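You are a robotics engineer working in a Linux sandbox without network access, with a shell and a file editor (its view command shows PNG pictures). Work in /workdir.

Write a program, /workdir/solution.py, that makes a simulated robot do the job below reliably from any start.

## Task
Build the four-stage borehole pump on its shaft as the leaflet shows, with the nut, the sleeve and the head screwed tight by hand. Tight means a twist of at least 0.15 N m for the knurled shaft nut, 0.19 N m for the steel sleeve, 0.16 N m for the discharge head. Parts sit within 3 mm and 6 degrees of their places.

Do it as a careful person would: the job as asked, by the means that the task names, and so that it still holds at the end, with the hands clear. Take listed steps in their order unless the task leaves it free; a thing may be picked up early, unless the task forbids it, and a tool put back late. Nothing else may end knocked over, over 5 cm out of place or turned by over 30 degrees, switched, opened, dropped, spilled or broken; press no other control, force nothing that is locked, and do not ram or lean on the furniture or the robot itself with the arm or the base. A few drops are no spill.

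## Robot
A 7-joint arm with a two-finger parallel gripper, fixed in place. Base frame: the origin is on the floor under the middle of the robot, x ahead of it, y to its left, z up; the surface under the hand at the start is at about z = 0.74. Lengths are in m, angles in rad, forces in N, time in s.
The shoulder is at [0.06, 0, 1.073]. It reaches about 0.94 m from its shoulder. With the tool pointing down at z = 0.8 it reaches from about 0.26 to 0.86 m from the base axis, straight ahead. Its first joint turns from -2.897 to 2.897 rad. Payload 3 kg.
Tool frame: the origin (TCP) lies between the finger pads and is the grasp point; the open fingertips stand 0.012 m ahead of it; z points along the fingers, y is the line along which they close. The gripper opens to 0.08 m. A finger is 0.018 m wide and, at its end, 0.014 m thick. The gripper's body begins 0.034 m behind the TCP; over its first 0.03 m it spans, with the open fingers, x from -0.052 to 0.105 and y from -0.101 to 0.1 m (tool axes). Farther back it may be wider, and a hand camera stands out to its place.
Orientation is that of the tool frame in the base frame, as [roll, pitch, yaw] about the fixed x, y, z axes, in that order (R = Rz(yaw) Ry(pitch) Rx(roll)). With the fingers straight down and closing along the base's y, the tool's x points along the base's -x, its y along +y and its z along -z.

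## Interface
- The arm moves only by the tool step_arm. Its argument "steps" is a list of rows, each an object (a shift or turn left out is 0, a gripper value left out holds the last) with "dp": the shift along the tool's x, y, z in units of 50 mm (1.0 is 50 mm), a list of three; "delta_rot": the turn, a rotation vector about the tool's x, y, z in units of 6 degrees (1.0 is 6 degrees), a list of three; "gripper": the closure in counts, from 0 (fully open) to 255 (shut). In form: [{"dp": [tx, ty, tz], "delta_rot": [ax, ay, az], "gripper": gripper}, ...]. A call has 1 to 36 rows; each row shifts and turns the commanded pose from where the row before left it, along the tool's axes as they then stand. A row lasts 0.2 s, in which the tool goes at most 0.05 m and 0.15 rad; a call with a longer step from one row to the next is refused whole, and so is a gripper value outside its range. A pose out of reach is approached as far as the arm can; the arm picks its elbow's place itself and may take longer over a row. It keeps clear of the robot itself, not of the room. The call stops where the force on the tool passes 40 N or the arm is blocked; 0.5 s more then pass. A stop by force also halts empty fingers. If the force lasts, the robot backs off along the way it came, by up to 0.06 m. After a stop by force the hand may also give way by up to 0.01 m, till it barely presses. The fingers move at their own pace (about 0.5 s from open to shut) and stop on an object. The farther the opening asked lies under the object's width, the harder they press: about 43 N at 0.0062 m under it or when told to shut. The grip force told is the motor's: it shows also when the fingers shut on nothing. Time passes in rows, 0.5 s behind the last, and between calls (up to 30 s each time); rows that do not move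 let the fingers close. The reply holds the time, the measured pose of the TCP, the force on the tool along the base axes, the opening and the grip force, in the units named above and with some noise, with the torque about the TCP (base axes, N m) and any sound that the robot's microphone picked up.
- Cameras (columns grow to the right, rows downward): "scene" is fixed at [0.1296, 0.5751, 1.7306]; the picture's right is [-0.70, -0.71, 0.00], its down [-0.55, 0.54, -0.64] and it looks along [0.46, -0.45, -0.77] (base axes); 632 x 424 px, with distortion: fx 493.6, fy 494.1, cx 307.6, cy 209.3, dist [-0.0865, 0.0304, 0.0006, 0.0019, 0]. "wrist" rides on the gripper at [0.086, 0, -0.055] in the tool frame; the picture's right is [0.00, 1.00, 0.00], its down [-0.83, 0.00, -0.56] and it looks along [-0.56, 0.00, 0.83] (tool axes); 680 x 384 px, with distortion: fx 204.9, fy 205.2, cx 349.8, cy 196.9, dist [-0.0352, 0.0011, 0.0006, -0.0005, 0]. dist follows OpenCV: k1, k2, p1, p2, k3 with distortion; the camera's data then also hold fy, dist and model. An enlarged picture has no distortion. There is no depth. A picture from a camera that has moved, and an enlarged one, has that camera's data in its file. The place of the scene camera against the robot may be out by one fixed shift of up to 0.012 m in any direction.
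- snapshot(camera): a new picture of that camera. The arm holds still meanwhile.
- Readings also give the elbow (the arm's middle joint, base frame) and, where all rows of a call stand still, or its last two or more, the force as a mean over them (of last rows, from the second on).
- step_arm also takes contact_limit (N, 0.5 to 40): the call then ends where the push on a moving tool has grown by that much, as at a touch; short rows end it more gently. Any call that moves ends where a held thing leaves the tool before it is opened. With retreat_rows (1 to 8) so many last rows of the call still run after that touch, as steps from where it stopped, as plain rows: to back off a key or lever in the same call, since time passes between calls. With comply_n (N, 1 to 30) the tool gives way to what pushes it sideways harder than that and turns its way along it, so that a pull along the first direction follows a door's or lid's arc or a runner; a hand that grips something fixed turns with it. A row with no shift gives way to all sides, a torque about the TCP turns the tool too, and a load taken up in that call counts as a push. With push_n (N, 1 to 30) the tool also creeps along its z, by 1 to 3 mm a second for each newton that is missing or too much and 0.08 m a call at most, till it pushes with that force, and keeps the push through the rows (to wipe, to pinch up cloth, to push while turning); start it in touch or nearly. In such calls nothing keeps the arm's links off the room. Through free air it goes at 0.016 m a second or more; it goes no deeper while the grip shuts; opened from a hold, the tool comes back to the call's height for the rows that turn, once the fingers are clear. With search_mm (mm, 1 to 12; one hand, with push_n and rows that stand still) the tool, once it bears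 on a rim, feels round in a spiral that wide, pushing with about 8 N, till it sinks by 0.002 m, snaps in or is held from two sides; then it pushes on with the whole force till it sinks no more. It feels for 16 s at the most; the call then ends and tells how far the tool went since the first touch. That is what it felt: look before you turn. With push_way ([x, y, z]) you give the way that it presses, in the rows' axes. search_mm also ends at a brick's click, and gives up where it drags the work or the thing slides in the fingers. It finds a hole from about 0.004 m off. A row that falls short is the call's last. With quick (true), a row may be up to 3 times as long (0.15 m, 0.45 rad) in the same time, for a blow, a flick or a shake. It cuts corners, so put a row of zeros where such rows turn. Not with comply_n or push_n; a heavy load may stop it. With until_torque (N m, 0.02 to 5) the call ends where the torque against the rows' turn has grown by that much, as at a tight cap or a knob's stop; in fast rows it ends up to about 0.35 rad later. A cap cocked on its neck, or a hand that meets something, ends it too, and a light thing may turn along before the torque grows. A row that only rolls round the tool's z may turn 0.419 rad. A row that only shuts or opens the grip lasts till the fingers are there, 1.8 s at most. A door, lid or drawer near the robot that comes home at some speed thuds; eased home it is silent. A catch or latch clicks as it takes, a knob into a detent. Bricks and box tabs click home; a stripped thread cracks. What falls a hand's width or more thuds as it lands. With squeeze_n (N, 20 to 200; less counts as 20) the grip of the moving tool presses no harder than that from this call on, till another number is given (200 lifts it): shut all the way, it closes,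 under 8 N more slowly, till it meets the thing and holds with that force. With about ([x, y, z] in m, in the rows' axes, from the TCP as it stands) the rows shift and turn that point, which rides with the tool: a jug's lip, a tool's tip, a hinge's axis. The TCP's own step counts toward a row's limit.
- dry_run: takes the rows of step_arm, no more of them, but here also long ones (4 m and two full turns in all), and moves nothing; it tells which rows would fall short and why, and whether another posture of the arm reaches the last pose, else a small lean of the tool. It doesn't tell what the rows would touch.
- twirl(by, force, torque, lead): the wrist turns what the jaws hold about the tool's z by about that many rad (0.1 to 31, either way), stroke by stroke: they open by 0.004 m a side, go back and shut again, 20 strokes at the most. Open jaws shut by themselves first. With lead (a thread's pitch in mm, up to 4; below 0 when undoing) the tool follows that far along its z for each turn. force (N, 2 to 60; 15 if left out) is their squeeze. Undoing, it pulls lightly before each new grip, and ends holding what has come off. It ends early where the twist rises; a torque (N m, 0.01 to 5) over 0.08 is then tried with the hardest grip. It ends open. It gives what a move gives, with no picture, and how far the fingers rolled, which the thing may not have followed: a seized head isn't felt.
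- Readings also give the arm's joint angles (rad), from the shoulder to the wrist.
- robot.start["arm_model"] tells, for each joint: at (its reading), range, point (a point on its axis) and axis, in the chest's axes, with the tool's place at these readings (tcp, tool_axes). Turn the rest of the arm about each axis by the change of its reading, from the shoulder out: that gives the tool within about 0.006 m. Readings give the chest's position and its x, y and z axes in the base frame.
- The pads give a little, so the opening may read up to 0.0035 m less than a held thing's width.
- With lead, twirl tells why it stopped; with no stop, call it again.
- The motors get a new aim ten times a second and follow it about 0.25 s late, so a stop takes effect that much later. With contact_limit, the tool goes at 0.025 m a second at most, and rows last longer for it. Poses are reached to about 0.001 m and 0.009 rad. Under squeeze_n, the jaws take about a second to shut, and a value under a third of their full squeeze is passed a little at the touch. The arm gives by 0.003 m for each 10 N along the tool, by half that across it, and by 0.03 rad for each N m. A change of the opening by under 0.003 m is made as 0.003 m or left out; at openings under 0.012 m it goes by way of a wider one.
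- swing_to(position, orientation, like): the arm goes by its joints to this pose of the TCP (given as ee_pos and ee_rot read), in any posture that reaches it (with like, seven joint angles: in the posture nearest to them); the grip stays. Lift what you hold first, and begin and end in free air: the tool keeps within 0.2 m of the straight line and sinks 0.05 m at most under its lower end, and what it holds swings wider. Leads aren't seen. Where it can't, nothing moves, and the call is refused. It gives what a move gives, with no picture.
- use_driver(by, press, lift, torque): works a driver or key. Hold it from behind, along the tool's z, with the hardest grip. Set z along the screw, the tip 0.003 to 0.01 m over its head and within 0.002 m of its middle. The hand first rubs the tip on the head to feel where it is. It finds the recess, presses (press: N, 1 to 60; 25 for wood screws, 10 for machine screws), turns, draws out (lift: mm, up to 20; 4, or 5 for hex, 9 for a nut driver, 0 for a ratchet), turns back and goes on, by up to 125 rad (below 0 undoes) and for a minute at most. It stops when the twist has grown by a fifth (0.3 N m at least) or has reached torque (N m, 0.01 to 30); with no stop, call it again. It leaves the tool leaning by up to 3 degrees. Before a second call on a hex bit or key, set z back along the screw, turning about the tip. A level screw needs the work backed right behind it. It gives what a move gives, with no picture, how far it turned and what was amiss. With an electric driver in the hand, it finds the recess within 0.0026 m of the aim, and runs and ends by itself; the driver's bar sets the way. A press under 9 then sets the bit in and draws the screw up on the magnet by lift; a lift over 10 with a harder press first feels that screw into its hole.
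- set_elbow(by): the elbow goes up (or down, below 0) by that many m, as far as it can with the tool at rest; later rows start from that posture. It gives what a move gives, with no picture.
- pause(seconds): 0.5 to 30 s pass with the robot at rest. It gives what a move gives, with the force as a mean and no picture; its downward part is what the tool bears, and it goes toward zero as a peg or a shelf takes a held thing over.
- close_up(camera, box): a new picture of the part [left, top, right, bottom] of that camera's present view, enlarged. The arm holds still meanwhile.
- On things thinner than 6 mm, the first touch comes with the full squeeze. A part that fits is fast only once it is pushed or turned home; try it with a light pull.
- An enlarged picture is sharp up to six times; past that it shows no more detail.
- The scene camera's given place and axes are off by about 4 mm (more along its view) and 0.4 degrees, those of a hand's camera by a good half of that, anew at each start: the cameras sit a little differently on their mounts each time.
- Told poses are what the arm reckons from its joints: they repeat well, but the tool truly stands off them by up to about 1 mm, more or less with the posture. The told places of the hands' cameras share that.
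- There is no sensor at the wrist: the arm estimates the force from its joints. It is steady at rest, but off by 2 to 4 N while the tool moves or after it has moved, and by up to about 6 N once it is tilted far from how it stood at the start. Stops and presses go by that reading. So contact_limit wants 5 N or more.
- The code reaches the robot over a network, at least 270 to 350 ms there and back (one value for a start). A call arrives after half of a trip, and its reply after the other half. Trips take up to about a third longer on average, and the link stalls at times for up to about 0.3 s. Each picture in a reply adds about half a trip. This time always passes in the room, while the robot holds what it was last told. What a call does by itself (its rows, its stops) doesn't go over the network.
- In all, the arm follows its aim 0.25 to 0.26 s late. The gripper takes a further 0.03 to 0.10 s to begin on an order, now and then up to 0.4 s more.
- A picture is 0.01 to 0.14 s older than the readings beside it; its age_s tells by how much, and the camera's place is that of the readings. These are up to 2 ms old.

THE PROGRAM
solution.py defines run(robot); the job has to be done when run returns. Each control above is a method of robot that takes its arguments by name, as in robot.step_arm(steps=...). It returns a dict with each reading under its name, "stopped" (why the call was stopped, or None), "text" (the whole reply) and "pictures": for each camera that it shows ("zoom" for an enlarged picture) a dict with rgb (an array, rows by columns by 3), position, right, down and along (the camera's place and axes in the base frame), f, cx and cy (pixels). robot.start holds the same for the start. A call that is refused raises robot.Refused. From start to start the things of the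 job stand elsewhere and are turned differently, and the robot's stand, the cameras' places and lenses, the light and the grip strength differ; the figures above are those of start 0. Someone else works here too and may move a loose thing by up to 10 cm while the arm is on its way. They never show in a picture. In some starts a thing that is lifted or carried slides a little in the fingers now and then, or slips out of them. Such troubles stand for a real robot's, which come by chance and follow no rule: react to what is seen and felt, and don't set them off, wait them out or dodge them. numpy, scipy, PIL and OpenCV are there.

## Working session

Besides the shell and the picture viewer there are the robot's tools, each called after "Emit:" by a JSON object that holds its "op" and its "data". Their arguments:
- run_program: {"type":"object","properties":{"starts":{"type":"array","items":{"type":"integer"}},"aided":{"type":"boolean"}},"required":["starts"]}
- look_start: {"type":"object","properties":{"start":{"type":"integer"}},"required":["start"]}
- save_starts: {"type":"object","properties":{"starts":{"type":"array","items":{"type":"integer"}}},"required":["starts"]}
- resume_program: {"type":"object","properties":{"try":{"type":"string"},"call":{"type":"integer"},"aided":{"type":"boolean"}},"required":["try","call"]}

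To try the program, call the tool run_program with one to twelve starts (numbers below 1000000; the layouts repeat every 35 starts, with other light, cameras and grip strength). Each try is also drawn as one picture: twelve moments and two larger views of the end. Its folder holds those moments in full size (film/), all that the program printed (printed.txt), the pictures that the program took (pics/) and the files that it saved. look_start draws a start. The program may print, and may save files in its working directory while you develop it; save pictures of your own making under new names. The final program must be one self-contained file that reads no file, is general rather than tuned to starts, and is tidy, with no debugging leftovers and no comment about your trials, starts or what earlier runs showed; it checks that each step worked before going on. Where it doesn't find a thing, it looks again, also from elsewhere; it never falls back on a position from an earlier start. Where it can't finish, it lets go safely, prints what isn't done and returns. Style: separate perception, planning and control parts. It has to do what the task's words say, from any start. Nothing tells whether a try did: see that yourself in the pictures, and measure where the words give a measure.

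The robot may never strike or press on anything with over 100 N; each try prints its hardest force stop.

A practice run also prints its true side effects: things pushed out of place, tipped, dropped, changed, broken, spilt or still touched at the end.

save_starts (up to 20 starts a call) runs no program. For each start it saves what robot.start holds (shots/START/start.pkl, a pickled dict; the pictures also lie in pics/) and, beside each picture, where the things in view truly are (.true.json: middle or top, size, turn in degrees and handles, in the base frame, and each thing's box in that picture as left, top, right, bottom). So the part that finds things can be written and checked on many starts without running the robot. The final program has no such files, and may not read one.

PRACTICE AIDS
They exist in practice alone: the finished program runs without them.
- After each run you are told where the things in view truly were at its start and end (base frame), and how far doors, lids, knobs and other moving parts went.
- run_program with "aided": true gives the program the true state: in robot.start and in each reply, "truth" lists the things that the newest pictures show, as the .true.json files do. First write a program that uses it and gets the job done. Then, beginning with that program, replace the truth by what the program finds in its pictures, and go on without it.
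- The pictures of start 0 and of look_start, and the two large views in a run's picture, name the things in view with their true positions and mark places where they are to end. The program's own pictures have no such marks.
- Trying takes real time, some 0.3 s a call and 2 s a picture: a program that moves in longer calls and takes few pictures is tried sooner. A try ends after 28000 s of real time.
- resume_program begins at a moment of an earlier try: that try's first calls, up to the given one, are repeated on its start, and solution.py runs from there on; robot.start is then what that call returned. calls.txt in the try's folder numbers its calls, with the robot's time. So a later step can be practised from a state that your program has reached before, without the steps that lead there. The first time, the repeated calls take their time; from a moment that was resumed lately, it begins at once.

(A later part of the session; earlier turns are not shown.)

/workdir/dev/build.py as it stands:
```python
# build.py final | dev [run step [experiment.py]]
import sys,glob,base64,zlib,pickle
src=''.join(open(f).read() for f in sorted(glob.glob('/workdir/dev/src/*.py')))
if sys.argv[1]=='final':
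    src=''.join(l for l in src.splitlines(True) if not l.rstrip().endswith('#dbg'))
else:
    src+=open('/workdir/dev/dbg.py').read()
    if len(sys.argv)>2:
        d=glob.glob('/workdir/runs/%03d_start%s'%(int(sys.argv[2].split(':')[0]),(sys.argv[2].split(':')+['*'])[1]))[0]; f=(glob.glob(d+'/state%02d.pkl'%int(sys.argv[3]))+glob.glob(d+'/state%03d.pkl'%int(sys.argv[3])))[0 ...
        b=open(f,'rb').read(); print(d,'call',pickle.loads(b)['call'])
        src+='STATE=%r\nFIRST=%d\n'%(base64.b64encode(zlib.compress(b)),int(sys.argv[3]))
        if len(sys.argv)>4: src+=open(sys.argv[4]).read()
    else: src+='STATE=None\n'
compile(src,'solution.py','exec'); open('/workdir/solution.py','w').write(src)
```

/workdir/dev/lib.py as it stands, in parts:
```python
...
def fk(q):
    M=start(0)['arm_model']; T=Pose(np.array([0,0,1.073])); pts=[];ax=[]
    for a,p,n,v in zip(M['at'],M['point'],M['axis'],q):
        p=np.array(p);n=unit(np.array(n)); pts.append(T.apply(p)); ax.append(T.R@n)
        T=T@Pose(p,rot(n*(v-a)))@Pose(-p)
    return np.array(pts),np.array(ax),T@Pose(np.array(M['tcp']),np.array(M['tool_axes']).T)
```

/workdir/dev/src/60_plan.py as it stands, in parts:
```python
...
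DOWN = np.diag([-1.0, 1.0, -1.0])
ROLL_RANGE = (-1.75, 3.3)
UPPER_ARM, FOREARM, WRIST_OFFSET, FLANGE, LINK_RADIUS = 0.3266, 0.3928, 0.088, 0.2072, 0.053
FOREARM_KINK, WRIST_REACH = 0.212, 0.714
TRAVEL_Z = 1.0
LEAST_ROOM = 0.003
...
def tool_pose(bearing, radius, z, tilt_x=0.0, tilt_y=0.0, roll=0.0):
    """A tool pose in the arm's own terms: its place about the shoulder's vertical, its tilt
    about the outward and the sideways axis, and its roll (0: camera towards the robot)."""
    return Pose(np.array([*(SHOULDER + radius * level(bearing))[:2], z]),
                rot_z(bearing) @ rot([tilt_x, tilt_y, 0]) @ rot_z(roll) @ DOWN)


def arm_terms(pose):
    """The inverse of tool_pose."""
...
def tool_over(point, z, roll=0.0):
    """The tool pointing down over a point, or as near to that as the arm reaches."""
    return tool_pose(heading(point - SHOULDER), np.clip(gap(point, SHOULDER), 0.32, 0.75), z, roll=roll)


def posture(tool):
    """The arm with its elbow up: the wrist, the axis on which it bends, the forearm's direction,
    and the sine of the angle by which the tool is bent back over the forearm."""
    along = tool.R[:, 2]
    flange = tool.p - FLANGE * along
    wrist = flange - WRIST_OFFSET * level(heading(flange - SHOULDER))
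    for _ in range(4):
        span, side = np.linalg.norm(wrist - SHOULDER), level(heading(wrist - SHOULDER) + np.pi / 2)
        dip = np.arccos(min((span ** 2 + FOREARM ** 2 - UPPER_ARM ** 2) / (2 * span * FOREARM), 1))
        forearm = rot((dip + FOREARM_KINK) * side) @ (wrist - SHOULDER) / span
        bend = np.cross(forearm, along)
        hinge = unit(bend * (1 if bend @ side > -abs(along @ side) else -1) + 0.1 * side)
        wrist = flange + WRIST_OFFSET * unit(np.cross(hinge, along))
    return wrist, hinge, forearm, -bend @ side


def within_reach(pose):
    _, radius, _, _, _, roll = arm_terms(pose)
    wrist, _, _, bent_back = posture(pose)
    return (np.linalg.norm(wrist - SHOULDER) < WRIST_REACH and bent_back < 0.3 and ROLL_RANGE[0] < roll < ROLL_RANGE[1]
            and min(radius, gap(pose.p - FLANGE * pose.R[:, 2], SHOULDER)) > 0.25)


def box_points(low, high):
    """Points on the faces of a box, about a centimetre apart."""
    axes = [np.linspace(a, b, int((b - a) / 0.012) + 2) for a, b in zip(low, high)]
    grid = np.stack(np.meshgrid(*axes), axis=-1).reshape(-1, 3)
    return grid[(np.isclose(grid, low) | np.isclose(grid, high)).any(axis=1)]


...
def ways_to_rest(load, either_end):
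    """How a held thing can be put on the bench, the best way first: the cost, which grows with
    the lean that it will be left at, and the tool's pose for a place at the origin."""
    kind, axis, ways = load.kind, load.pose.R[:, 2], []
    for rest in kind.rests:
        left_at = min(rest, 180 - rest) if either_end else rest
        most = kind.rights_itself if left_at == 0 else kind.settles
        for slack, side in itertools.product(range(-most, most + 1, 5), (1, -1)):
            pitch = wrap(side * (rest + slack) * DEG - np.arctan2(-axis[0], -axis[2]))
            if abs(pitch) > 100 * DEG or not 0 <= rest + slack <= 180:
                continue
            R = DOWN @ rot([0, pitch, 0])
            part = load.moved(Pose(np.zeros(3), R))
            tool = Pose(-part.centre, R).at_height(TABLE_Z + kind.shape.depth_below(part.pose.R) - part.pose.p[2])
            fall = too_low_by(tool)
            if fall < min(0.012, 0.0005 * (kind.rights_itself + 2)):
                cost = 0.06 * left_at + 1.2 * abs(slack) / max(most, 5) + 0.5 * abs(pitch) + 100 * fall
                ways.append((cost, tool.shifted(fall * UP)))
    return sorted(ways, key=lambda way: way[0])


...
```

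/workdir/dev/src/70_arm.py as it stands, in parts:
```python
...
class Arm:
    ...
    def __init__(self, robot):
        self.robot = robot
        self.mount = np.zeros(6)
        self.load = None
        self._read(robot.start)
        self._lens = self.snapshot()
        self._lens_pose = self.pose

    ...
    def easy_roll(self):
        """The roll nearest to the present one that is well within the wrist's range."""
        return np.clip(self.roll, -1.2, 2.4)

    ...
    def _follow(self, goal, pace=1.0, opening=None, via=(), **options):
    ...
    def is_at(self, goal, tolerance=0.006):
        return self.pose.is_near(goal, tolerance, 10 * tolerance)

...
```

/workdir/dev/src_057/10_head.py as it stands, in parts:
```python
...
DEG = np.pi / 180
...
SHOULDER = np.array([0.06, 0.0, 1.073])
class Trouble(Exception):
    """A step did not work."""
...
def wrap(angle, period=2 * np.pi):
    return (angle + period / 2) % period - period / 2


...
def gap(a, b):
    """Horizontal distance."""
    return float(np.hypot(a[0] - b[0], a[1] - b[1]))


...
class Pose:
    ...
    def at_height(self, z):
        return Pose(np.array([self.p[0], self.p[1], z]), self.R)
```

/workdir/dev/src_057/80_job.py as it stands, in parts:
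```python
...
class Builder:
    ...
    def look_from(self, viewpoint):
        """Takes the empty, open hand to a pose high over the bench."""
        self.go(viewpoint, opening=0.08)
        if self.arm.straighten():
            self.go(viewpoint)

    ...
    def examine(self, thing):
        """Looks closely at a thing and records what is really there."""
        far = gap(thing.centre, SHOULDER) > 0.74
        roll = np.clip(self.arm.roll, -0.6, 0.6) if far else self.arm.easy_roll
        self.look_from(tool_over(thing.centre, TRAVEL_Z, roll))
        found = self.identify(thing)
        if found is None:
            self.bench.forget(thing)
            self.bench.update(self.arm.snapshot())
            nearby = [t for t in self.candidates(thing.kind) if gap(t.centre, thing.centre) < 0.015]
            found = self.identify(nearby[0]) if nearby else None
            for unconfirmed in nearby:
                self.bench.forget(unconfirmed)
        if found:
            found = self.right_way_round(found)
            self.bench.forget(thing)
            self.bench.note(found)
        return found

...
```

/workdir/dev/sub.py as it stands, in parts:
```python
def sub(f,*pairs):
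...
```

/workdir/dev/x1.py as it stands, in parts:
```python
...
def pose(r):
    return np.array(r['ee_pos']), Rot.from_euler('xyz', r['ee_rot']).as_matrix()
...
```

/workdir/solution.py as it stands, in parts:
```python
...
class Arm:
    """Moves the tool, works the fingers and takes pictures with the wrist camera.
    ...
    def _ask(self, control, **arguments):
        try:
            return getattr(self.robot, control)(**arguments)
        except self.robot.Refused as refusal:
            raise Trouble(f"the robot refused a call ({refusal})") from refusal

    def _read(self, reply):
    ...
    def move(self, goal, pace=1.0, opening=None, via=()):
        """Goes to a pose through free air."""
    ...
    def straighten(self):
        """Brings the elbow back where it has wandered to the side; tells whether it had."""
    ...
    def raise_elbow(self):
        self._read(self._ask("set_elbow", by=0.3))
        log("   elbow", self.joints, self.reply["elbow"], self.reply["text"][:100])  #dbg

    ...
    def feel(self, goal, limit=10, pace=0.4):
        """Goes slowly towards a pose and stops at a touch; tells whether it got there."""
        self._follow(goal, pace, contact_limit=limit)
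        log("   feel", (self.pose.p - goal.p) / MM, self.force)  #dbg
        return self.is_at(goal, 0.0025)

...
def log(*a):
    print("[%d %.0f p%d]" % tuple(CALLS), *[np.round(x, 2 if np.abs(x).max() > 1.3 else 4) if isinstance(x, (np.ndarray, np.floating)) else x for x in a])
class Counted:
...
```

Emit:
{"op": "resume_program", "data": {"try": "060_start20", "call": 184}}

```text
start 20: the program ran to its end; ended at 333 s after 7 calls; force stops 0; side effects: none; picture: runs/065_start20/film.png
truly, at the start (base frame, m): stage impeller middle [0.561, 0.053, 0.751], turned 78.0 degrees; diffuser bowl middle [0.619, -0.214, 0.751], turned 137.0 degrees; stage impeller middle [0.752, 0.122, 0.751], turned 101.0 degrees; diffuser bowl middle [0.52, -0.374, 0.751], turned -149.0 degrees; stage impeller middle [0.38, 0.031, 0.751], turned -29.0 degrees; diffuser bowl middle [0.502, -0.154, 0.751], turned -27.0 degrees; stage impeller middle [0.774, -0.053, 0.751], turned -89.0 degrees; diffuser bowl middle [0.478, -0.026, 0.751], turned -172.0 degrees; shaft bush middle [0.576, 0.131, 0.746], turned 162.0 degrees; valve seat middle [0.583, 0.286, 0.758], turned 157.0 degrees; check valve middle [0.63, 0.125, 0.752], turned 162.0 degrees; knurled shaft nut middle [0.791, 0.03, 0.746], turned -5.0 degrees; steel sleeve middle [0.667, -0.41, 0.768], turned -84.0 degrees; discharge head middle [0.788, -0.15, 0.759], turned 65.0 degrees
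truly, at the end (base frame, m): diffuser bowl middle [0.605, -0.051, 0.848], turned 158.0 degrees; diffuser bowl middle [0.52, -0.374, 0.751], turned -149.0 degrees; stage impeller middle [0.327, 0.037, 0.751], turned -30.0 degrees; diffuser bowl middle [0.605, -0.049, 0.826], turned -17.0 degrees; diffuser bowl middle [0.605, -0.05, 0.804], turned -172.0 degrees; shaft bush middle [0.576, 0.131, 0.746], turned 162.0 degrees; valve seat middle [0.583, 0.286, 0.758], turned 157.0 degrees; check valve middle [0.63, 0.125, 0.752], turned 162.0 degrees; knurled shaft nut middle [0.791, 0.03, 0.746], turned -5.0 degrees; steel sleeve middle [0.667, -0.41, 0.768], turned -84.0 degrees; discharge head middle [0.788, -0.15, 0.759], turned 65.0 degrees
[1 0 p1] start [ 0.139   0.3204  1.0001 -0.0019 -0.0038 -0.0864] [ 0.14 -0.64  0.    2.87  0.    0.91  0.09] [-0.0621, -0.017, 1.376] None
0.32 1.0 every row is in reach
0.32 0.9 every row is in reach
0.32 0.8 every row is in reach
0.27 1.0 every row is in reach
0.27 0.9 every row is in reach
0.27 0.8 every row is in reach
```

```bash
cd /workdir; cat > /tmp/q.py <<'E'
exec(open('/workdir/dev/lib.py').read())
S=[];EL=[]
for f in sorted(glob.glob('runs/05[1-9]_start*/printed.txt')+glob.glob('runs/062*/printed.txt')):
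    for l in open(f):
        m=re.search(r'(swung|elbow) \[([^\]]*)\]',l)
        if m: (S if m[1]=='swung' else EL).append(np.array(m[2].split(),float))
S=np.array(S);print(len(S)); print(np.sort(np.abs(S[:,2])).round(2)[::-1][:40]); print(S[np.abs(S[:,2])>.3][:,1])
def q7(tool):
    _,h,_,_=posture(tool); return np.arctan2(np.cross(h,tool.R[:,1])@tool.R[:,2],h@tool.R[:,1])
n=0
for q in EL:
    T=fk(q)[2]; t=arm_terms(T)
    if np.hypot(t[3],t[4])>.5: print(q.round(2),t.round(2),round(q7(T),2)); n+=1
print(len(EL),n)
for t in ([0.51,0.54,0.87,-1.36,-0.79,-1.05],[.51,.54,.87,-1.57,0,-1.57],[.51,.54,.85,1.48,0,-1.57],[.51,.45,.85,1.48,0,-1.57],[0.51,0.54,0.85,-1.28,-0.74,2.09]):
    T=tool_pose(*t); print(t,q7(T),posture(T)[3],q7(T.at_height(1.0)))
E
python3 /tmp/q.py; grep -h "set down\|  grasp" runs/05[4-9]_start*/printed.txt | python3 -c "
import sys,re,numpy as np,collections
exec(open('/workdir/dev/lib.py').read())
def q7(tool):
    _,h,_,_=posture(tool); return np.arctan2(np.cross(h,tool.R[:,1])@tool.R[:,2],h@tool.R[:,1])
for l in sys.stdin:
    t=np.array(re.findall(r'\[([^\]]*)\]',l)[1].split(),float)
    if np.hypot(t[3],t[4])>.9:
        T=tool_pose(*t); a=wrap(q7(T)+t[5])-t[5]; b=wrap(q7(T.at_height(1.0))+t[5])-t[5]
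        if max(a,b)>1.6 or min(a,b)<-3.2: print(l.strip()[:110],round(a,2),round(b,2))
"
```

```text
106
[1.12 0.86 0.85 0.84 0.77 0.76 0.7  0.63 0.63 0.61 0.59 0.54 0.54 0.48 0.46 0.37 0.36 0.36 0.36 0.35 0.34 0.34 0.3  0.3  0.3  0.24 0.22 0.15 0.14 0.13 0.13
 0.13 0.11 0.1  0.1  0.1  0.1  0.09 0.08 0.08]
[-0.   -0.02 -0.02 -0.02 -0.02 -0.03 -0.02 -0.02 -0.01 -0.02 -0.02 -0.02  0.02 -0.02 -0.01 -0.01 -0.02 -0.02 -0.01 -0.01 -0.02 -0.02]
[ 0.06  0.87  0.05  1.1  -0.29  0.68  0.45] [ 0.08  0.86  1.   -0.14 -0.51 -0.27] 0.41
[ 0.35  0.89  0.31  1.16 -0.25  0.52 -0.02] [ 0.56  0.87  1.    0.07 -0.61  0.11] -0.2
[ 0.24  0.87  0.3   1.24 -0.34  0.37 -3.02] [ 0.46  0.87  1.    0.04 -0.7   3.19] 3.02
[ 0.24  0.92  0.35  1.01  0.44  1.08 -1.48] [ 0.56  0.82  1.    0.64 -0.27  1.17] -1.55
[ 0.18  0.42  0.25  1.94 -1.16  1.72 -0.69] [ 0.05  0.55  1.   -1.3   0.06  1.53] -0.71
[-0.15  0.64 -0.4   1.56  0.01  0.5   0.46] [-0.5   0.79  1.   -0.2  -0.49 -0.39] 0.66
[ 0.03  0.86  0.04  1.12  0.18  0.66 -0.41] [ 0.07  0.86  1.    0.14 -0.51  0.27] -0.41
[ 0.13  0.92  0.41  0.96  0.2   1.34 -1.68] [ 0.47  0.77  1.    0.52 -0.01  1.55] -1.79
[ 0.37  0.88  0.28  1.17 -0.26  0.51  0.02] [ 0.56  0.86  1.    0.05 -0.61  0.09] -0.15
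[ 0.28  0.96  0.33  0.92  0.35  1.16 -1.46] [ 0.57  0.81  1.    0.57 -0.21  1.23] -1.53
[ 0.28  0.46 -0.18  1.89 -1.06  1.6  -0.76] [-0.22  0.57  1.   -1.31  0.06  1.53] -0.73
[ 0.95  0.77 -0.12  1.27 -0.92  1.   -1.41] [ 0.73  0.8   1.   -0.78 -0.4   2.04] -1.42
[ 1.    0.75 -0.16  1.36 -1.15  0.94 -1.26] [ 0.74  0.8   1.   -0.89 -0.54  2.11] -1.29
[ 0.96  0.75 -0.1   1.33 -1.06  0.97 -1.33] [ 0.75  0.8   1.   -0.83 -0.47  2.08] -1.36
[ 1.03  0.74 -0.19  1.39 -1.25  0.93 -1.19] [ 0.74  0.8   1.01 -0.95 -0.62  2.14] -1.22
[ 0.99  0.74 -0.15  1.36 -1.16  0.94 -1.27] [ 0.74  0.8   1.01 -0.89 -0.56  2.12] -1.3
[ 0.96  0.74 -0.1   1.33 -1.06  0.96 -1.33] [ 0.75  0.8   1.01 -0.83 -0.48  2.08] -1.36
[ 0.96  0.75 -0.11  1.33 -1.05  0.97 -1.34] [ 0.74  0.8   1.   -0.83 -0.47  2.09] -1.37
[ 0.99  0.74 -0.15  1.37 -1.16  0.93 -1.26] [ 0.74  0.8   1.   -0.88 -0.55  2.12] -1.29
[ 0.29  0.9  -0.3   1.09  0.02  0.7   0.43] [ 0.08  0.86  1.   -0.19 -0.49 -0.37] 0.55
[ 0.28  0.88  0.38  1.24 -0.35  0.38 -3.13] [ 0.56  0.86  1.    0.08 -0.7   3.28] 2.87
[ 0.3   0.86  0.2   1.23 -0.29  0.37 -2.99] [ 0.45  0.87  1.    0.   -0.7   3.15] 3.13
[ 0.22  0.95  0.43  0.96  0.27  1.11 -1.42] [ 0.56  0.82  1.01  0.57 -0.23  1.21] -1.52
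[-0.15  0.64 -0.4   1.56  0.02  0.5   0.46] [-0.5   0.79  1.   -0.2  -0.49 -0.4 ] 0.66
209 24
[0.51, 0.54, 0.87, -1.36, -0.79, -1.05] 2.820575192048731 0.13682014894091385 2.5967724600789053
[0.51, 0.54, 0.87, -1.57, 0, -1.57] 2.672276087933034 -0.332056513514871 2.508857426685946
[0.51, 0.54, 0.85, 1.48, 0, -1.57] 0.4644894366252181 -0.36514133643103935 0.6531475003920546
[0.51, 0.45, 0.85, 1.48, 0, -1.57] 0.32489752066666955 -0.4282256380210643 0.5446573968298437
[0.51, 0.54, 0.85, -1.28, -0.74, 2.09] -0.3327937424509692 0.1224153043003638 -0.5972981608060732
```

```bash
cd /workdir; cp -r dev/src dev/src_060; python3 dev/build.py dev; cat >> solution.py <<'E'

def run(robot):
    arm = Arm(Counted(robot))
    log("start", arm.terms, arm.joints, arm.reply["elbow"], arm.stopped)
    arm.raise_elbow()
    print(arm.reply["text"][-400:])
    for _ in range(2):
        try:
            arm.move(arm.pose.at_height(1.0)); break
        except Trouble as t: print(t)
    bearing = arm.terms[0]
    for r in (0.45, 0.66):
        g = tool_pose(bearing, r, 1.12, roll=0)
        try:
            arm._read(arm._ask("swing_to", position=g.p.tolist(), orientation=Rotation.from_matrix(g.R).as_euler("xyz").tolist(), like=[bearing, 0.1, 0, 2.0, 0, 1.0, 0]))
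            log("swung", arm.terms, arm.joints, arm.stopped)
        except Trouble as t: print(t)
E
```

```text
(no output)
```

Emit:
{"op": "resume_program", "data": {"try": "062_start23", "call": 562}}

```text
start 23: the program ran to its end; ended at 1350 s after 6 calls; force stops 3, the hardest at 46 N; side effects: none; picture: runs/066_start23/film.png
truly, at the start (base frame, m): stage impeller middle [0.384, 0.081, 0.751], turned -39.0 degrees; diffuser bowl middle [0.654, 0.254, 0.751], turned -21.0 degrees; stage impeller middle [0.386, 0.211, 0.751], turned -101.0 degrees; diffuser bowl middle [0.606, -0.203, 0.751], turned -100.0 degrees; stage impeller middle [0.534, 0.136, 0.751], turned -62.0 degrees; diffuser bowl middle [0.56, -0.122, 0.751], turned -164.0 degrees; stage impeller middle [0.732, 0.358, 0.751], turned -74.0 degrees; diffuser bowl middle [0.706, -0.242, 0.751], turned -46.0 degrees; shaft bush middle [0.526, -0.038, 0.746], turned -173.0 degrees; valve seat middle [0.849, 0.254, 0.758], turned 178.0 degrees; check valve middle [0.633, 0.173, 0.752], turned -73.0 degrees; knurled shaft nut middle [0.702, 0.153, 0.746], turned 155.0 degrees; steel sleeve middle [0.428, -0.202, 0.768], turned -94.0 degrees; discharge head middle [0.648, -0.095, 0.759], turned 30.0 degrees
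truly, at the end (base frame, m): diffuser bowl middle [0.605, 0.05, 0.826], turned -41.0 degrees; diffuser bowl middle [0.605, 0.05, 0.848], turned -70.0 degrees; diffuser bowl middle [0.605, 0.05, 0.804], turned -141.0 degrees; diffuser bowl middle [0.605, 0.05, 0.87], turned -19.0 degrees; valve seat middle [0.605, 0.05, 0.899], turned 173.0 degrees; check valve middle [0.605, 0.05, 0.925], turned -84.0 degrees; steel sleeve middle [0.533, 0.268, 0.812], turned -21.0 degrees; discharge head middle [0.48, -0.143, 0.759], turned 11.0 degrees
[1 0 p1] start [ 0.55  0.53  0.93 -1.39 -0.72 -1.1 ] [ 2.27  1.52 -1.31  2.41 -0.29  0.44  2.07] [-0.083, 0.2941, 1.0668] None
[2 1344 p1]    elbow [ 2.27  1.52 -1.31  2.41 -0.29  0.45  2.07] [-0.083, 0.2941, 1.0668] time_s: 1344.0
ee_pos: [0.5151, 0.2785, 0.9326]
ee_rot: [2.231, 1.569, 1.684]
force: [-3.6, -0.4, 2.
.231, 1.569, 1.684]
force: [-3.6, -0.4, 2.5]
torque: [0.17, 0.45, 0.35]
opening: 0.0712
finger_force: 0.1
joint angles: [2.271, 1.522, -1.312, 2.407, -0.291, 0.447, 2.068]
elbow: [-0.083, 0.2941, 1.0668]
out of reach, approached as far as the arm can: row 1
chest position: [-0.0001, -0.0001, 1.073]
chest axes: [[1.0, 0.0, 0.0], [0.0, 1.0, 0.0], [0.0, 0.0, 1.0]]
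stops so far: 1, the hardest at 40 N
[3 1345 p1]    short [ 0.55  0.53  0.95 -1.39 -0.72 -1.1 ] [ 0.55  0.53  1.   -1.4  -0.72 -1.1 ] [2.274, 1.492, -1.344, 2.419, -0.332, 0.445, 2.068]
the arm did not get where it was sent
[4 1346 p1]    ! stopped in row 1: the arm was blocked (arm near the robot's body); the None [0.5154 0.2783 0.9481] [-1.9 -0.1  2.6] 0.0712 [ 2.27  1.49 -1.34  2.42 -0.33  0.44  2.07]
[4 1346 p1]    short [ 0.55  0.53  0.95 -1.39 -0.72 -1.09] [ 0.55  0.53  1.   -1.39 -0.72 -1.1 ] [2.274, 1.494, -1.344, 2.419, -0.332, 0.445, 2.068]
the arm did not get where it was sent
[5 1348 p1]    ! the force on the tool passed its limit at 46 N (the readings are from  None [0.5216 0.2092 0.9341] [-2.2 -0.2  3.8] 0.0712 
[5 1348 p1] swung [ 0.43  0.51  0.93 -1.46 -0.61 -0.76] [ 2.14  1.3  -1.29  2.41 -0.58  0.64  1.86] the force on the tool passed its limit at 46 N (the readings are from after the stop); the commanded pose is now the measured one
[6 1350 p1]    ! the force on the tool passed its limit at 46 N (the readings are from  None [0.5324 0.216  0.933 ] [-1.1 -1.   3.2] 0.0712 
[6 1350 p1] swung [ 0.43  0.52  0.93 -1.41 -0.56 -0.75] [ 2.09  1.25 -1.29  2.37 -0.58  0.64  1.8 ] the force on the tool passed its limit at 46 N (the readings are from after the stop); the commanded pose is now the measured one
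```

```bash
cd /workdir; python3 dev/build.py dev; cat >> solution.py <<'E'

def run(robot):
    arm = Arm(Counted(robot))
    log("start", arm.terms, arm.joints, arm.reply["elbow"], arm.stopped)
    b, r, z, tx, ty, roll = arm.terms
    for share in (0.7, 0.35, 0):
        ok = arm.feel(tool_pose(b, r, z, tx * share, ty * share, roll))
        log("untilt", ok, arm.terms, arm.joints, arm.reply["elbow"], arm.stopped)
    arm.raise_elbow()
    arm.move(arm.pose.at_height(1.08))
    log("up", arm.terms, arm.joints, arm.reply["elbow"], arm.stopped)
    arm.straighten()
E
```

```text
(no output)
```

Emit:
{"op": "resume_program", "data": {"try": "062_start23", "call": 562}}

```text
start 23: the program ran to its end; ended at 1360 s after 8 calls; force stops 0; side effects: none; picture: runs/067_start23/film.png
truly, at the start (base frame, m): stage impeller middle [0.384, 0.081, 0.751], turned -39.0 degrees; diffuser bowl middle [0.654, 0.254, 0.751], turned -21.0 degrees; stage impeller middle [0.386, 0.211, 0.751], turned -101.0 degrees; diffuser bowl middle [0.606, -0.203, 0.751], turned -100.0 degrees; stage impeller middle [0.534, 0.136, 0.751], turned -62.0 degrees; diffuser bowl middle [0.56, -0.122, 0.751], turned -164.0 degrees; stage impeller middle [0.732, 0.358, 0.751], turned -74.0 degrees; diffuser bowl middle [0.706, -0.242, 0.751], turned -46.0 degrees; shaft bush middle [0.526, -0.038, 0.746], turned -173.0 degrees; valve seat middle [0.849, 0.254, 0.758], turned 178.0 degrees; check valve middle [0.633, 0.173, 0.752], turned -73.0 degrees; knurled shaft nut middle [0.702, 0.153, 0.746], turned 155.0 degrees; steel sleeve middle [0.428, -0.202, 0.768], turned -94.0 degrees; discharge head middle [0.648, -0.095, 0.759], turned 30.0 degrees
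truly, at the end (base frame, m): diffuser bowl middle [0.605, 0.05, 0.826], turned -41.0 degrees; diffuser bowl middle [0.605, 0.05, 0.848], turned -70.0 degrees; diffuser bowl middle [0.605, 0.05, 0.804], turned -141.0 degrees; diffuser bowl middle [0.605, 0.05, 0.87], turned -19.0 degrees; valve seat middle [0.605, 0.05, 0.899], turned 173.0 degrees; steel sleeve middle [0.534, 0.267, 0.811], turned -20.0 degrees; discharge head middle [0.48, -0.143, 0.759], turned 11.0 degrees
[1 0 p1] start [ 0.55  0.53  0.93 -1.39 -0.72 -1.1 ] [ 2.27  1.52 -1.31  2.41 -0.29  0.44  2.07] [-0.083, 0.2941, 1.0668] None
[2 1346 p1]    feel [0.1 0.  0. ] [-1.   0.5  3.7]
[2 1346 p1] untilt True [ 0.5489  0.5336  0.9327 -0.9722 -0.506  -1.0875] [ 2.19  1.12 -1.37  2.47 -0.05  0.31  1.63] [-0.0428, 0.285, 1.1961] None
[3 1349 p1]    feel [0.2 0.1 0.3] [-0.2  0.8  4.8]
[3 1349 p1] untilt True [ 0.549   0.5337  0.933  -0.4853 -0.2545 -1.097 ] [ 2.    0.53 -1.34  2.42 -0.02  0.42  1.31] [0.0602, 0.1942, 1.3362] None
[4 1353 p1]    feel [ 0.1  0.1 -0.2] [-0.8  0.6  1.8]
[4 1353 p1] untilt True [ 0.5491  0.5336  0.9325  0.0003 -0.0005 -1.0987] [ 1.52  0.27 -0.97  2.26  0.33  0.76  0.87] [0.135, 0.1259, 1.365] None
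[5 1354 p1]    elbow [ 1.26  0.2  -0.72  2.26  0.2   0.74  0.96] [0.1491, 0.102, 1.37] time_s: 1354.3
ee_pos: [0.5154, 0.2784, 0.9328]
ee_rot: [3.142, 0.002, 2.59]
force: [-1.3, 1.8, 1.4]
[6 1356 p1] up [ 0.5476  0.5334  1.0802 -0.002  -0.0005 -1.0992] [ 1.27 -0.06 -0.71  2.1  -0.05  1.09  1.14] [0.1239, 0.024, 1.392] None
[8 1360 p1]    swung [ 0.6  -0.05 -0.05  2.1  -0.    1.09  1.1 ]
```

```bash
cd /workdir; cat > /tmp/e.py <<'E'
exec(open('/workdir/dev/sub.py').read())
sub('60_plan.py',
('''FOREARM_KINK, WRIST_REACH = 0.212, 0.714
''','''FOREARM_KINK, WRIST_NEAREST, WRIST_REACH = 0.212, 0.225, 0.714
'''),
(('def within_reach(pose):','def box_points'),'''def within_reach(pose):
    """Whether the arm can take this pose with its elbow up. Under a tilted tool, the last joint
    has to turn by more or less than the tool's roll."""
    _, radius, _, _, _, roll = arm_terms(pose)
    wrist, hinge, _, bent_back = posture(pose)
    last_joint = roll + wrap(np.arctan2(-hinge @ pose.R[:, 0], hinge @ pose.R[:, 1]) - roll)
    return (gap(wrist, SHOULDER) > WRIST_NEAREST and np.linalg.norm(wrist - SHOULDER) < WRIST_REACH
            and radius > 0.19 and bent_back < 0.3 and ROLL_RANGE[0] < roll < ROLL_RANGE[1]
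            and ROLL_RANGE[0] - 0.2 < last_joint < ROLL_RANGE[1] + 0.2)


'''),
('''                cost = 0.06 * left_at + 1.2 * abs(slack) / max(most, 5) + 0.5 * abs(pitch) + 100 * fall
''','''                cost = (0.06 * left_at + 1.2 * abs(slack) / max(most, 5) + 0.5 * abs(pitch)
                        + 0.5 * (pitch < -60 * DEG) + 100 * fall)
'''),
('''def posture(tool):''','''def viewpoint_for(point, roll):
    """The tool's pose for a close look at a point on the bench. Where the tool cannot get over
    the point, it is rolled so that the camera still sees it."""
    distance = gap(point, SHOULDER)
    rolls = (-0.6, 0.6) if distance > 0.74 else (1.2, 2.4) if distance < 0.28 else EASY_ROLLS
    return tool_over(point, TRAVEL_Z, np.clip(roll, *rolls))


def posture(tool):'''),
('''ROLL_RANGE = (-1.75, 3.3)
''','''ROLL_RANGE, EASY_ROLLS = (-1.75, 3.3), (-1.2, 2.4)
'''))
sub('70_arm.py',
('np.clip(self.roll, -1.2, 2.4)','np.clip(self.roll, *EASY_ROLLS)'),
('''        self.load = None
        self._read(robot.start)''','''        self.load = None
        self._stuck = False
        self._read(robot.start)'''),
)
sub('80_job.py',
('''        far = gap(thing.centre, SHOULDER) > 0.74
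        roll = np.clip(self.arm.roll, -0.6, 0.6) if far else self.arm.easy_roll
        self.look_from(tool_over(thing.centre, TRAVEL_Z, roll))
''','''        self.look_from(viewpoint_for(thing.centre, self.arm.roll))
'''))
E
python3 /tmp/e.py; sed -n 72,108p dev/src/70_arm.py; python3 - <<'E'
exec(open('/workdir/dev/lib.py').read())
for t in ([0.51,0.54,0.87,-1.36,-0.79,-1.05],[.51,.54,.87,-1.57,0,-1.57],[.51,.54,.85,1.48,0,-1.57],[.51,.54,.85,1.48,0,1.57],[0,.5,.8,0,0,1.0]):
    T=tool_pose(*t); h=posture(T)[1]; print(t,np.arctan2(-h@T.R[:,0],h@T.R[:,1]),within_reach(T))
E
```

```text
    def is_at(self, goal, tolerance=0.006):
        return self.pose.is_near(goal, tolerance, 10 * tolerance)

    def move(self, goal, pace=1.0, opening=None, via=()):
        """Goes to a pose through free air."""
        self._follow(goal, pace, opening, via)
        if not self.stopped and not self.is_at(goal) and self.is_at(goal, 0.04):
            self._follow(goal, pace)
        if self.stopped or not self.is_at(goal):
            log("   short", self.terms, arm_terms(goal), self.reply["joint angles"])  #dbg
            raise Trouble("the arm did not get where it was sent")

    def reaches(self, goals):
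        """Whether the joints allow a way through these poses."""
        path = self._path_through(goals, 1.0)
        path = path[::-(len(path) // ROWS_PER_CALL + 1)][::-1]
        reply = self._ask("dry_run", steps=rows_through([self.pose] + path))
        if "would fall short" in reply: log("   dry", arm_terms(goals[-1]), reply["text"][:200])  #dbg
        return "would fall short" not in reply

    def straighten(self):
        """Brings the elbow back where it has wandered to the side; tells whether it had."""
        wandered = abs(self.joints[2]) > 0.7
        if wandered:
            bearing, radius, z = self.terms[:3]
            self.move(tool_pose(bearing, np.clip(radius, 0.45, 0.68), max(z, 1.08), roll=self.easy_roll))
            self._read(self._ask("swing_to", position=self.pose.p.tolist(),
                                 orientation=Rotation.from_matrix(self.pose.R).as_euler("xyz").tolist(),
                                 like=[bearing, 0.1, 0, 2.0, 0, 1.0, -self.roll]))
            log("   swung", self.joints)  #dbg
        return wandered

    def raise_elbow(self):
        self._read(self._ask("set_elbow", by=0.3))
        log("   elbow", self.joints, self.reply["elbow"], self.reply["text"][:100])  #dbg

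[0.51, 0.54, 0.87, -1.36, -0.79, -1.05] -2.820575192048731 False
[0.51, 0.54, 0.87, -1.57, 0, -1.57] -2.672276087933034 False
[0.51, 0.54, 0.85, 1.48, 0, -1.57] -0.4644894366252181 True
[0.51, 0.54, 0.85, 1.48, 0, 1.57] 2.675510563374782 True
[0, 0.5, 0.8, 0, 0, 1.0] 1.0 True
```

```bash
cd /workdir; cat > /tmp/e.py <<'E'
exec(open('/workdir/dev/sub.py').read())
sub('70_arm.py',
(('    def move(self, goal','    def reaches'),'''    def move(self, goal, pace=1.0, opening=None, via=()):
        """Goes to a pose through free air. When that fails twice running, the hand is turned
        upright where it is, which frees the joints for the next try."""
        self._follow(goal, pace, opening, via)
        if not self.stopped and not self.is_at(goal) and self.is_at(goal, 0.04):
            self._follow(goal, pace)
        was_stuck, self._stuck = self._stuck, bool(self.stopped) or not self.is_at(goal)
        if self._stuck:
            log("   short", self.terms, arm_terms(goal), self.reply["joint angles"])  #dbg
            if was_stuck:
                self.feel(tool_over(self.pose.p, self.pose.p[2] + 0.02, self.easy_roll), limit=8)
            raise Trouble("the arm did not get where it was sent")

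'''),
(('    def straighten(self):','    def raise_elbow'),'''    def straighten(self):
        """Brings the elbow back where it has wandered to the side; tells whether it had.
        The upper arm has to lean for that: upright, its first and third joint share one axis."""
        wandered = abs(self.joints[2]) > 0.6
        if wandered:
            bearing, radius, z = self.terms[:3]
            self.move(tool_pose(bearing, 0.45 if radius < 0.56 else 0.68, max(z, 1.08), roll=self.easy_roll))
            try:
                self._read(self._ask("swing_to", position=self.pose.p.tolist(),
                                     orientation=Rotation.from_matrix(self.pose.R).as_euler("xyz").tolist(),
                                     like=[bearing, 0.1, 0, 2.0, 0, 1.0, -self.roll]))
            except Trouble:
                self.raise_elbow()
            log("   swung", self.joints)  #dbg
        return wandered

'''))
E
python3 /tmp/e.py; ls runs/062_start20/state*; grep STEP runs/062_start20/printed.txt | head -9; sed -n 150,168p runs/060_start20/calls.txt; ls runs/062_start23/state*; cat dev/exp/onestep.py
```

```text
runs/062_start20/state030.pkl
runs/062_start20/state053.pkl
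runs/062_start20/state071.pkl
runs/062_start20/state098.pkl
runs/062_start20/state117.pkl
runs/062_start20/state142.pkl
runs/062_start20/state163.pkl
runs/062_start20/state184.pkl
runs/062_start20/state204.pkl
runs/062_start20/state223.pkl
runs/062_start20/state279.pkl
runs/062_start20/state301.pkl
runs/062_start20/state324.pkl
runs/062_start20/state373.pkl
runs/062_start20/state394.pkl
runs/062_start20/state409.pkl
runs/062_start20/state438.pkl
runs/062_start20/state464.pkl
runs/062_start20/state537.pkl
[30 58 p18] STEP 0 stage impeller [-0.267, 0.431, -0.3, 1.522, 0.127, 1.204, -0.07]
[53 101 p22] STEP 1 diffuser bowl [-0.016, 0.164, -0.075, 2.21, 0.017, 0.766, 0.939]
[71 133 p26] STEP 2 stage impeller [0.0, 0.166, -0.091, 2.211, 0.016, 0.763, 0.953]
[98 178 p30] STEP 3 diffuser bowl [-0.159, 0.162, 0.07, 2.215, -0.017, 0.759, -0.075]
[117 211 p34] STEP 4 stage impeller [-0.127, 0.164, 0.037, 2.21, -0.01, 0.764, -0.002]
[142 254 p38] STEP 5 diffuser bowl [-0.171, 0.166, 0.082, 2.21, -0.019, 0.766, -0.072]
[163 288 p42] STEP 6 stage impeller [-0.188, 0.164, 0.098, 2.211, -0.021, 0.764, -0.155]
[184 327 p46] STEP 7 diffuser bowl [-0.387, 0.175, 0.302, 2.204, -0.077, 0.771, -0.037]
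[204 363 p50] STEP 8 shaft bush [-0.375, 0.171, 0.284, 2.213, -0.065, 0.761, -0.037]
150 260.9 s step_arm
151 263.2 s step_arm
152 265.9 s step_arm
153 266.3 s close_up
154 268.6 s step_arm
155 269.7 s step_arm
156 270.7 s step_arm
157 271.8 s step_arm
158 272.9 s step_arm
159 275.7 s step_arm
160 276.7 s step_arm
161 278.3 s step_arm
162 279.4 s step_arm
163 281.1 s step_arm
164 281.4 s close_up
165 284.6 s step_arm
166 287.0 s step_arm
167 287.4 s close_up
168 291.0 s dry_run
runs/062_start23/state030.pkl
runs/062_start23/state052.pkl
runs/062_start23/state071.pkl
runs/062_start23/state093.pkl
runs/062_start23/state117.pkl
runs/062_start23/state138.pkl
runs/062_start23/state163.pkl
runs/062_start23/state183.pkl
runs/062_start23/state201.pkl
runs/062_start23/state222.pkl
runs/062_start23/state271.pkl
runs/062_start23/state294.pkl
runs/062_start23/state318.pkl
runs/062_start23/state338.pkl
runs/062_start23/state391.pkl
runs/062_start23/state432.pkl
runs/062_start23/state448.pkl
runs/062_start23/state495.pkl
runs/062_start23/state561.pkl
runs/062_start23/state562.pkl
runs/062_start23/state563.pkl
runs/062_start23/state564.pkl
runs/062_start23/state565.pkl
runs/062_start23/state566.pkl
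runs/062_start23/state567.pkl
runs/062_start23/state568.pkl
runs/062_start23/state569.pkl
runs/062_start23/state570.pkl
def experiment(b):
    del STEPS[b.done + 1:]
    b.assemble(); b.withdraw()
```

```bash
cd /workdir; python3 dev/build.py dev 62:20 163 dev/exp/onestep.py
```

```text
/workdir/runs/062_start20 call 163
```

Emit:
{"op": "resume_program", "data": {"try": "060_start20", "call": 176}}

```text
start 20: the program ran to its end; ended at 457 s after 74 calls; force stops 0; side effects: none; picture: runs/068_start20/film.png
truly, at the start (base frame, m): stage impeller middle [0.561, 0.053, 0.751], turned 78.0 degrees; diffuser bowl middle [0.619, -0.214, 0.751], turned 137.0 degrees; stage impeller middle [0.752, 0.122, 0.751], turned 101.0 degrees; diffuser bowl middle [0.52, -0.374, 0.751], turned -149.0 degrees; stage impeller middle [0.38, 0.031, 0.751], turned -29.0 degrees; diffuser bowl middle [0.502, -0.154, 0.751], turned -27.0 degrees; stage impeller middle [0.774, -0.053, 0.751], turned -89.0 degrees; diffuser bowl middle [0.478, -0.026, 0.751], turned -172.0 degrees; shaft bush middle [0.576, 0.131, 0.746], turned 162.0 degrees; valve seat middle [0.583, 0.286, 0.758], turned 157.0 degrees; check valve middle [0.63, 0.125, 0.752], turned 162.0 degrees; knurled shaft nut middle [0.791, 0.03, 0.746], turned -5.0 degrees; steel sleeve middle [0.667, -0.41, 0.768], turned -84.0 degrees; discharge head middle [0.788, -0.15, 0.759], turned 65.0 degrees
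truly, at the end (base frame, m): diffuser bowl middle [0.605, -0.051, 0.848], turned 158.0 degrees; diffuser bowl middle [0.52, -0.374, 0.751], turned -149.0 degrees; stage impeller middle [0.605, -0.05, 0.871], turned 29.0 degrees; diffuser bowl middle [0.605, -0.049, 0.826], turned -17.0 degrees; diffuser bowl middle [0.605, -0.05, 0.804], turned -172.0 degrees; shaft bush middle [0.576, 0.131, 0.746], turned 162.0 degrees; valve seat middle [0.583, 0.286, 0.758], turned 157.0 degrees; check valve middle [0.63, 0.125, 0.752], turned 162.0 degrees; knurled shaft nut middle [0.791, 0.03, 0.746], turned -5.0 degrees; steel sleeve middle [0.667, -0.41, 0.768], turned -84.0 degrees; discharge head middle [0.788, -0.15, 0.759], turned 65.0 degrees; leaflet middle [0.963, -0.057, 0.873], turned -85.0 degrees
grip 0.0151 21.9
[228 442 p19]   in hand [0.0702 0.3484 0.0128] [ 0.0389 -0.3703  0.2366] 0.91
[230 446 p19]    settle [-0.1558  0.1723 -0.2121] [0.1898 0.0899 0.1308]
[231 448 p19]    feel [-0.1558 -0.2277  0.7879] [-1.3 -0.8  0.6]
[232 449 p19]    settle [-0.0558  0.2723 -0.3121] [-0.5662  0.141   0.2482]
[233 451 p19]    feel [ 0.0442 -0.3277  0.4879] [-1.   0.8  3.7]
[233 451 p19]   foot at 119.99
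[236 454 p20]   on pump [-0.1503 -0.3256  0.1387] 0.260748140074537 0.78
END [237, 456.9, 20]
```

```bash
cd /workdir; cat runs/068*/printed.txt | grep -v "settle" | cut -c1-200; python3 dev/build.py dev 62:23 495 dev/exp/onestep.py
```

```text
[164 0 p1] STEP 6 stage impeller [-0.108, -0.66, 0.264, 2.864, 0.197, 0.929, -0.079]
[166 313 p2]   look stage impeller [0.3523 0.0375 0.76  ] [-27.25   7.28] 90 [0.09, 0.09, 0.11, 0.27, 0.13]
[169 326 p4]   look stage impeller [0.3279 0.0373 0.751 ] [0.3125 1.0861] 0 [0.9, 0.9, 0.56]
[170 326 p4]   grasp [ 0.1383  0.2705  0.764  -0.1386  0.2221  0.558 ] False 0.034 2.5
[173 336 p5]   hover [-0.2484 -0.2552] 0.88
[174 339 p5]    feel [ 0.6447  0.7772 -0.2   ] [-0.1 -1.9  1.5]
[175 341 p5]    grip 0.0151 21.8
[176 341 p5]   set down [ 0.43  0.42  0.76 -0.26  0.    1.57] 0
[180 349 p6]   in hand [ 0.4332 -0.3385  1.1063] [-0.0369 -0.1025 -0.619 ] 0.93
[181 353 p6]    ! stopped in row 4: the force on the tool changed by as much as was aske None [0.4413 0.176  0.7635] [-1.4  0.4  4.9] 0.0151 
[181 353 p6]    feel [ 0.2749 -0.4968  0.4727] [-1.4  0.4  4.9]
[186 360 p7]   look stage impeller [0.4424 0.1755 0.751 ] [0.1284 0.3734] 0 [0.86, 0.87, 0.55]
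[187 360 p7]   grasp [ 0.43  0.42  0.76 -0.   -0.    1.94] True 0.034 0.0
[190 368 p8]   hover [ 0.2576 -0.1501] 0.89
[191 372 p8]    feel [0.345  0.0694 0.2   ] [-0.2  0.2  0.4]
[192 374 p8]    grip 0.0151 21.7
[194 378 p8]    ! stopped in row 8: the held thing left the tool; the commanded pose is  thud [0.5465 0.0684 0.8699] [0.  0.9 2.1] 0.0 
Step 7: the stage impeller slipped in the fingers.
[194 378 p8] STEP 6 stage impeller [-0.047, 0.192, 0.18, 2.428, -0.07, 0.529, -2.021]
[208 406 p14] survey [('seat', 0.591, 0.298), ('valve', 0.627, 0.122), ('impeller', 0.518, 0.098), ('bush', 0.577, 0.132), ('sleeve', 0.667, -0.408), ('head', 0.785, -0.151), ('bowl', 0.52, -0.376), (
[211 412 p15]   on pump [-0.1   0.36 -3.54] 0.8719273400048959 0.0
[213 414 p16]   on pump [-0.1  -0.14  3.43] 0.3098070129427229 0.33
[215 418 p16]    feel [0.6527 0.3078 0.5   ] [ 0.2 -0.6  1.7]
[216 420 p16]    probe 0.0101 0.0096 0.0
[220 425 p17]   look stage impeller [0.522  0.1035 0.751 ] [4.35 5.23] 0 [0.9, 0.9, 0.53]
[221 425 p17]   grasp [ 0.2204  0.4734  0.764   0.      0.     -0.0609] True 0.034 0.0
[223 432 p18]   hover [ 0.1501 -0.2137] 0.91
[224 435 p18]    feel [-0.23 -0.18  1.5 ] [-2.7  0.3  2.2]
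[225 437 p18]    grip 0.0151 21.9
[228 442 p19]   in hand [0.0702 0.3484 0.0128] [ 0.0389 -0.3703  0.2366] 0.91
[231 448 p19]    feel [-0.1558 -0.2277  0.7879] [-1.3 -0.8  0.6]
[233 451 p19]    feel [ 0.0442 -0.3277  0.4879] [-1.   0.8  3.7]
[233 451 p19]   foot at 119.99
[236 454 p20]   on pump [-0.1503 -0.3256  0.1387] 0.260748140074537 0.78
END [237, 456.9, 20]                                                                                                                                                                                    
/workdir/runs/062_start23 call 495
```

Emit:
{"op": "resume_program", "data": {"try": "062_start23", "call": 495}}

```text
start 23: the program ran to its end; ended at 1437 s after 78 calls; force stops 1, the hardest at 40 N; side effects: none; picture: runs/069_start23/film.png
truly, at the start (base frame, m): stage impeller middle [0.384, 0.081, 0.751], turned -39.0 degrees; diffuser bowl middle [0.654, 0.254, 0.751], turned -21.0 degrees; stage impeller middle [0.386, 0.211, 0.751], turned -101.0 degrees; diffuser bowl middle [0.606, -0.203, 0.751], turned -100.0 degrees; stage impeller middle [0.534, 0.136, 0.751], turned -62.0 degrees; diffuser bowl middle [0.56, -0.122, 0.751], turned -164.0 degrees; stage impeller middle [0.732, 0.358, 0.751], turned -74.0 degrees; diffuser bowl middle [0.706, -0.242, 0.751], turned -46.0 degrees; shaft bush middle [0.526, -0.038, 0.746], turned -173.0 degrees; valve seat middle [0.849, 0.254, 0.758], turned 178.0 degrees; check valve middle [0.633, 0.173, 0.752], turned -73.0 degrees; knurled shaft nut middle [0.702, 0.153, 0.746], turned 155.0 degrees; steel sleeve middle [0.428, -0.202, 0.768], turned -94.0 degrees; discharge head middle [0.648, -0.095, 0.759], turned 30.0 degrees
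truly, at the end (base frame, m): valve seat middle [0.605, 0.05, 0.899], turned 172.0 degrees; check valve middle [0.604, 0.049, 0.925], turned -84.0 degrees; steel sleeve middle [0.605, 0.05, 0.856], turned 102.0 degrees; discharge head middle [0.48, -0.143, 0.759], turned 11.0 degrees; leaflet middle [0.972, -0.013, 0.873], turned -83.0 degrees
66 1349 p14]   on pump [-0.5672 -0.4501  0.4418] 0.14352721347582797 0.95
[568 1353 p14]    feel [0.1381 0.3212 0.411 ] [-1.1  1.   2.9]
[569 1354 p14]    settle [ 0.2381  0.2212 -0.089 ] [-0.1135 -0.3208  0.0347]
[570 1432 p14]    ! the twist at the wrist rose to the torque asked for None [0.6047 0.0499 0.9208] [-0.7  0.   3.7] 0.0707 
[570 1432 p14]    twirl [0.6047 0.0499 0.9208] 0.0707 18.71 9
[572 1434 p15]   on pump [ 0.3379  0.0974 -0.3605] 0.07309195452935771 0.95
END [573, 1436.6, 15]
```

```bash
cd /workdir; cat runs/069*/printed.txt | grep -v "settle\|feel\|grip" | cut -c1-200
```

```text
[496 0 p1] STEP 12 steel sleeve [-0.576, 0.401, 1.103, 2.201, -0.49, 0.815, -1.759]
[499 1228 p1]    swung [ 0.51 -0.3   0.    2.38  0.    1.06 -2.1 ]
[501 1230 p2]   look steel sleeve [0.5348 0.2648 0.8105] [-0.7989  0.1875] 180 [0.89, 0.88]
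[502 1230 p2]   grasp [ 0.51  0.54  0.85 -1.34 -0.63  2.01] False 0.074 8.7
[505 1240 p3]   hover [ 1.91 -0.8 ] 0.88
[509 1246 p3]   set down [0.44 0.55 0.77 0.08 0.01 1.64] 90
[513 1255 p4]   in hand [ 1.54  0.47 -3.58] [ 0.01 -1.87 -0.  ] 0.81
[514 1255 p4]   set down [0.45 0.55 0.76 0.05 0.   1.63] 90
[516 1258 p5]   in hand [-0.1197 -0.2446  0.1292] [-0.0019  0.1966  0.    ] 0.8
[517 1262 p5]    ! stopped in row 4: the force on the tool changed by as much as was aske None [0.5532 0.2368 0.7671] [-1.1  1.6 -0.4] 0.0558 
[522 1268 p6]   look steel sleeve [0.5325 0.2642 0.768 ] [-3.69 -2.34] 90 [0.74, 0.24, 0.74]
[523 1268 p6]   grasp [ 0.61  0.54  0.77 -0.52  0.05  1.48] False 0.074 3.7
[526 1276 p7]   hover [ 0.6401 -0.7125] 0.77
[530 1283 p7]   set down [0.51 0.55 0.87 0.9  0.52 2.09] 0
[534 1292 p8]   in hand [-58.66   0.19  56.25] [ -0.09 -30.46   0.02] 0.94
[535 1292 p8]   set down [0.53 0.52 0.87 0.51 0.01 1.6 ] 0
[539 1300 p9]   in hand [ 0.47  0.26 -1.51] [-0.14 -4.56  0.01] 0.93
[540 1303 p9]    ! stopped in row 4: the force on the tool changed by as much as was aske None [0.5083 0.264  0.8716] [-0.7  2.8 -1.9] 0.0553 
[546 1315 p9]    swung [ 0.56 -0.3  -0.02  2.38 -0.    1.06 -1.62]
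[548 1317 p10]   look steel sleeve [0.5014 0.2751 0.8105] [-2.57  4.25] 0 [0.89, 0.9]
[549 1317 p10]   grasp [ 0.56  0.52  0.88  0.   -0.    1.54] True 0.074 0.0
[551 1319 p11]   hover [-0.1525  0.1597] 0.89
[557 1332 p12]   in hand [-0.3383 -0.0955  0.9312] [-0.0143 -0.0288 -0.    ] 0.97
[561 1344 p12]    ! stopped in row 11: the force on the tool changed by as much as was ask None [0.6054 0.0485 0.9271] [1.5 1.5 0.5] 0.0553 
[561 1344 p12]   foot at 49.57
[564 1347 p13]   on pump [0.07 0.36 4.19] 0.03640777854829209 0.98
[566 1349 p14]   on pump [-0.5672 -0.4501  0.4418] 0.14352721347582797 0.95
[570 1432 p14]    ! the twist at the wrist rose to the torque asked for None [0.6047 0.0499 0.9208] [-0.7  0.   3.7] 0.0707 
[570 1432 p14]    twirl [0.6047 0.0499 0.9208] 0.0707 18.71 9
[572 1434 p15]   on pump [ 0.3379  0.0974 -0.3605] 0.07309195452935771 0.95
END [573, 1436.6, 15]                                                                                                                                                                                   
```

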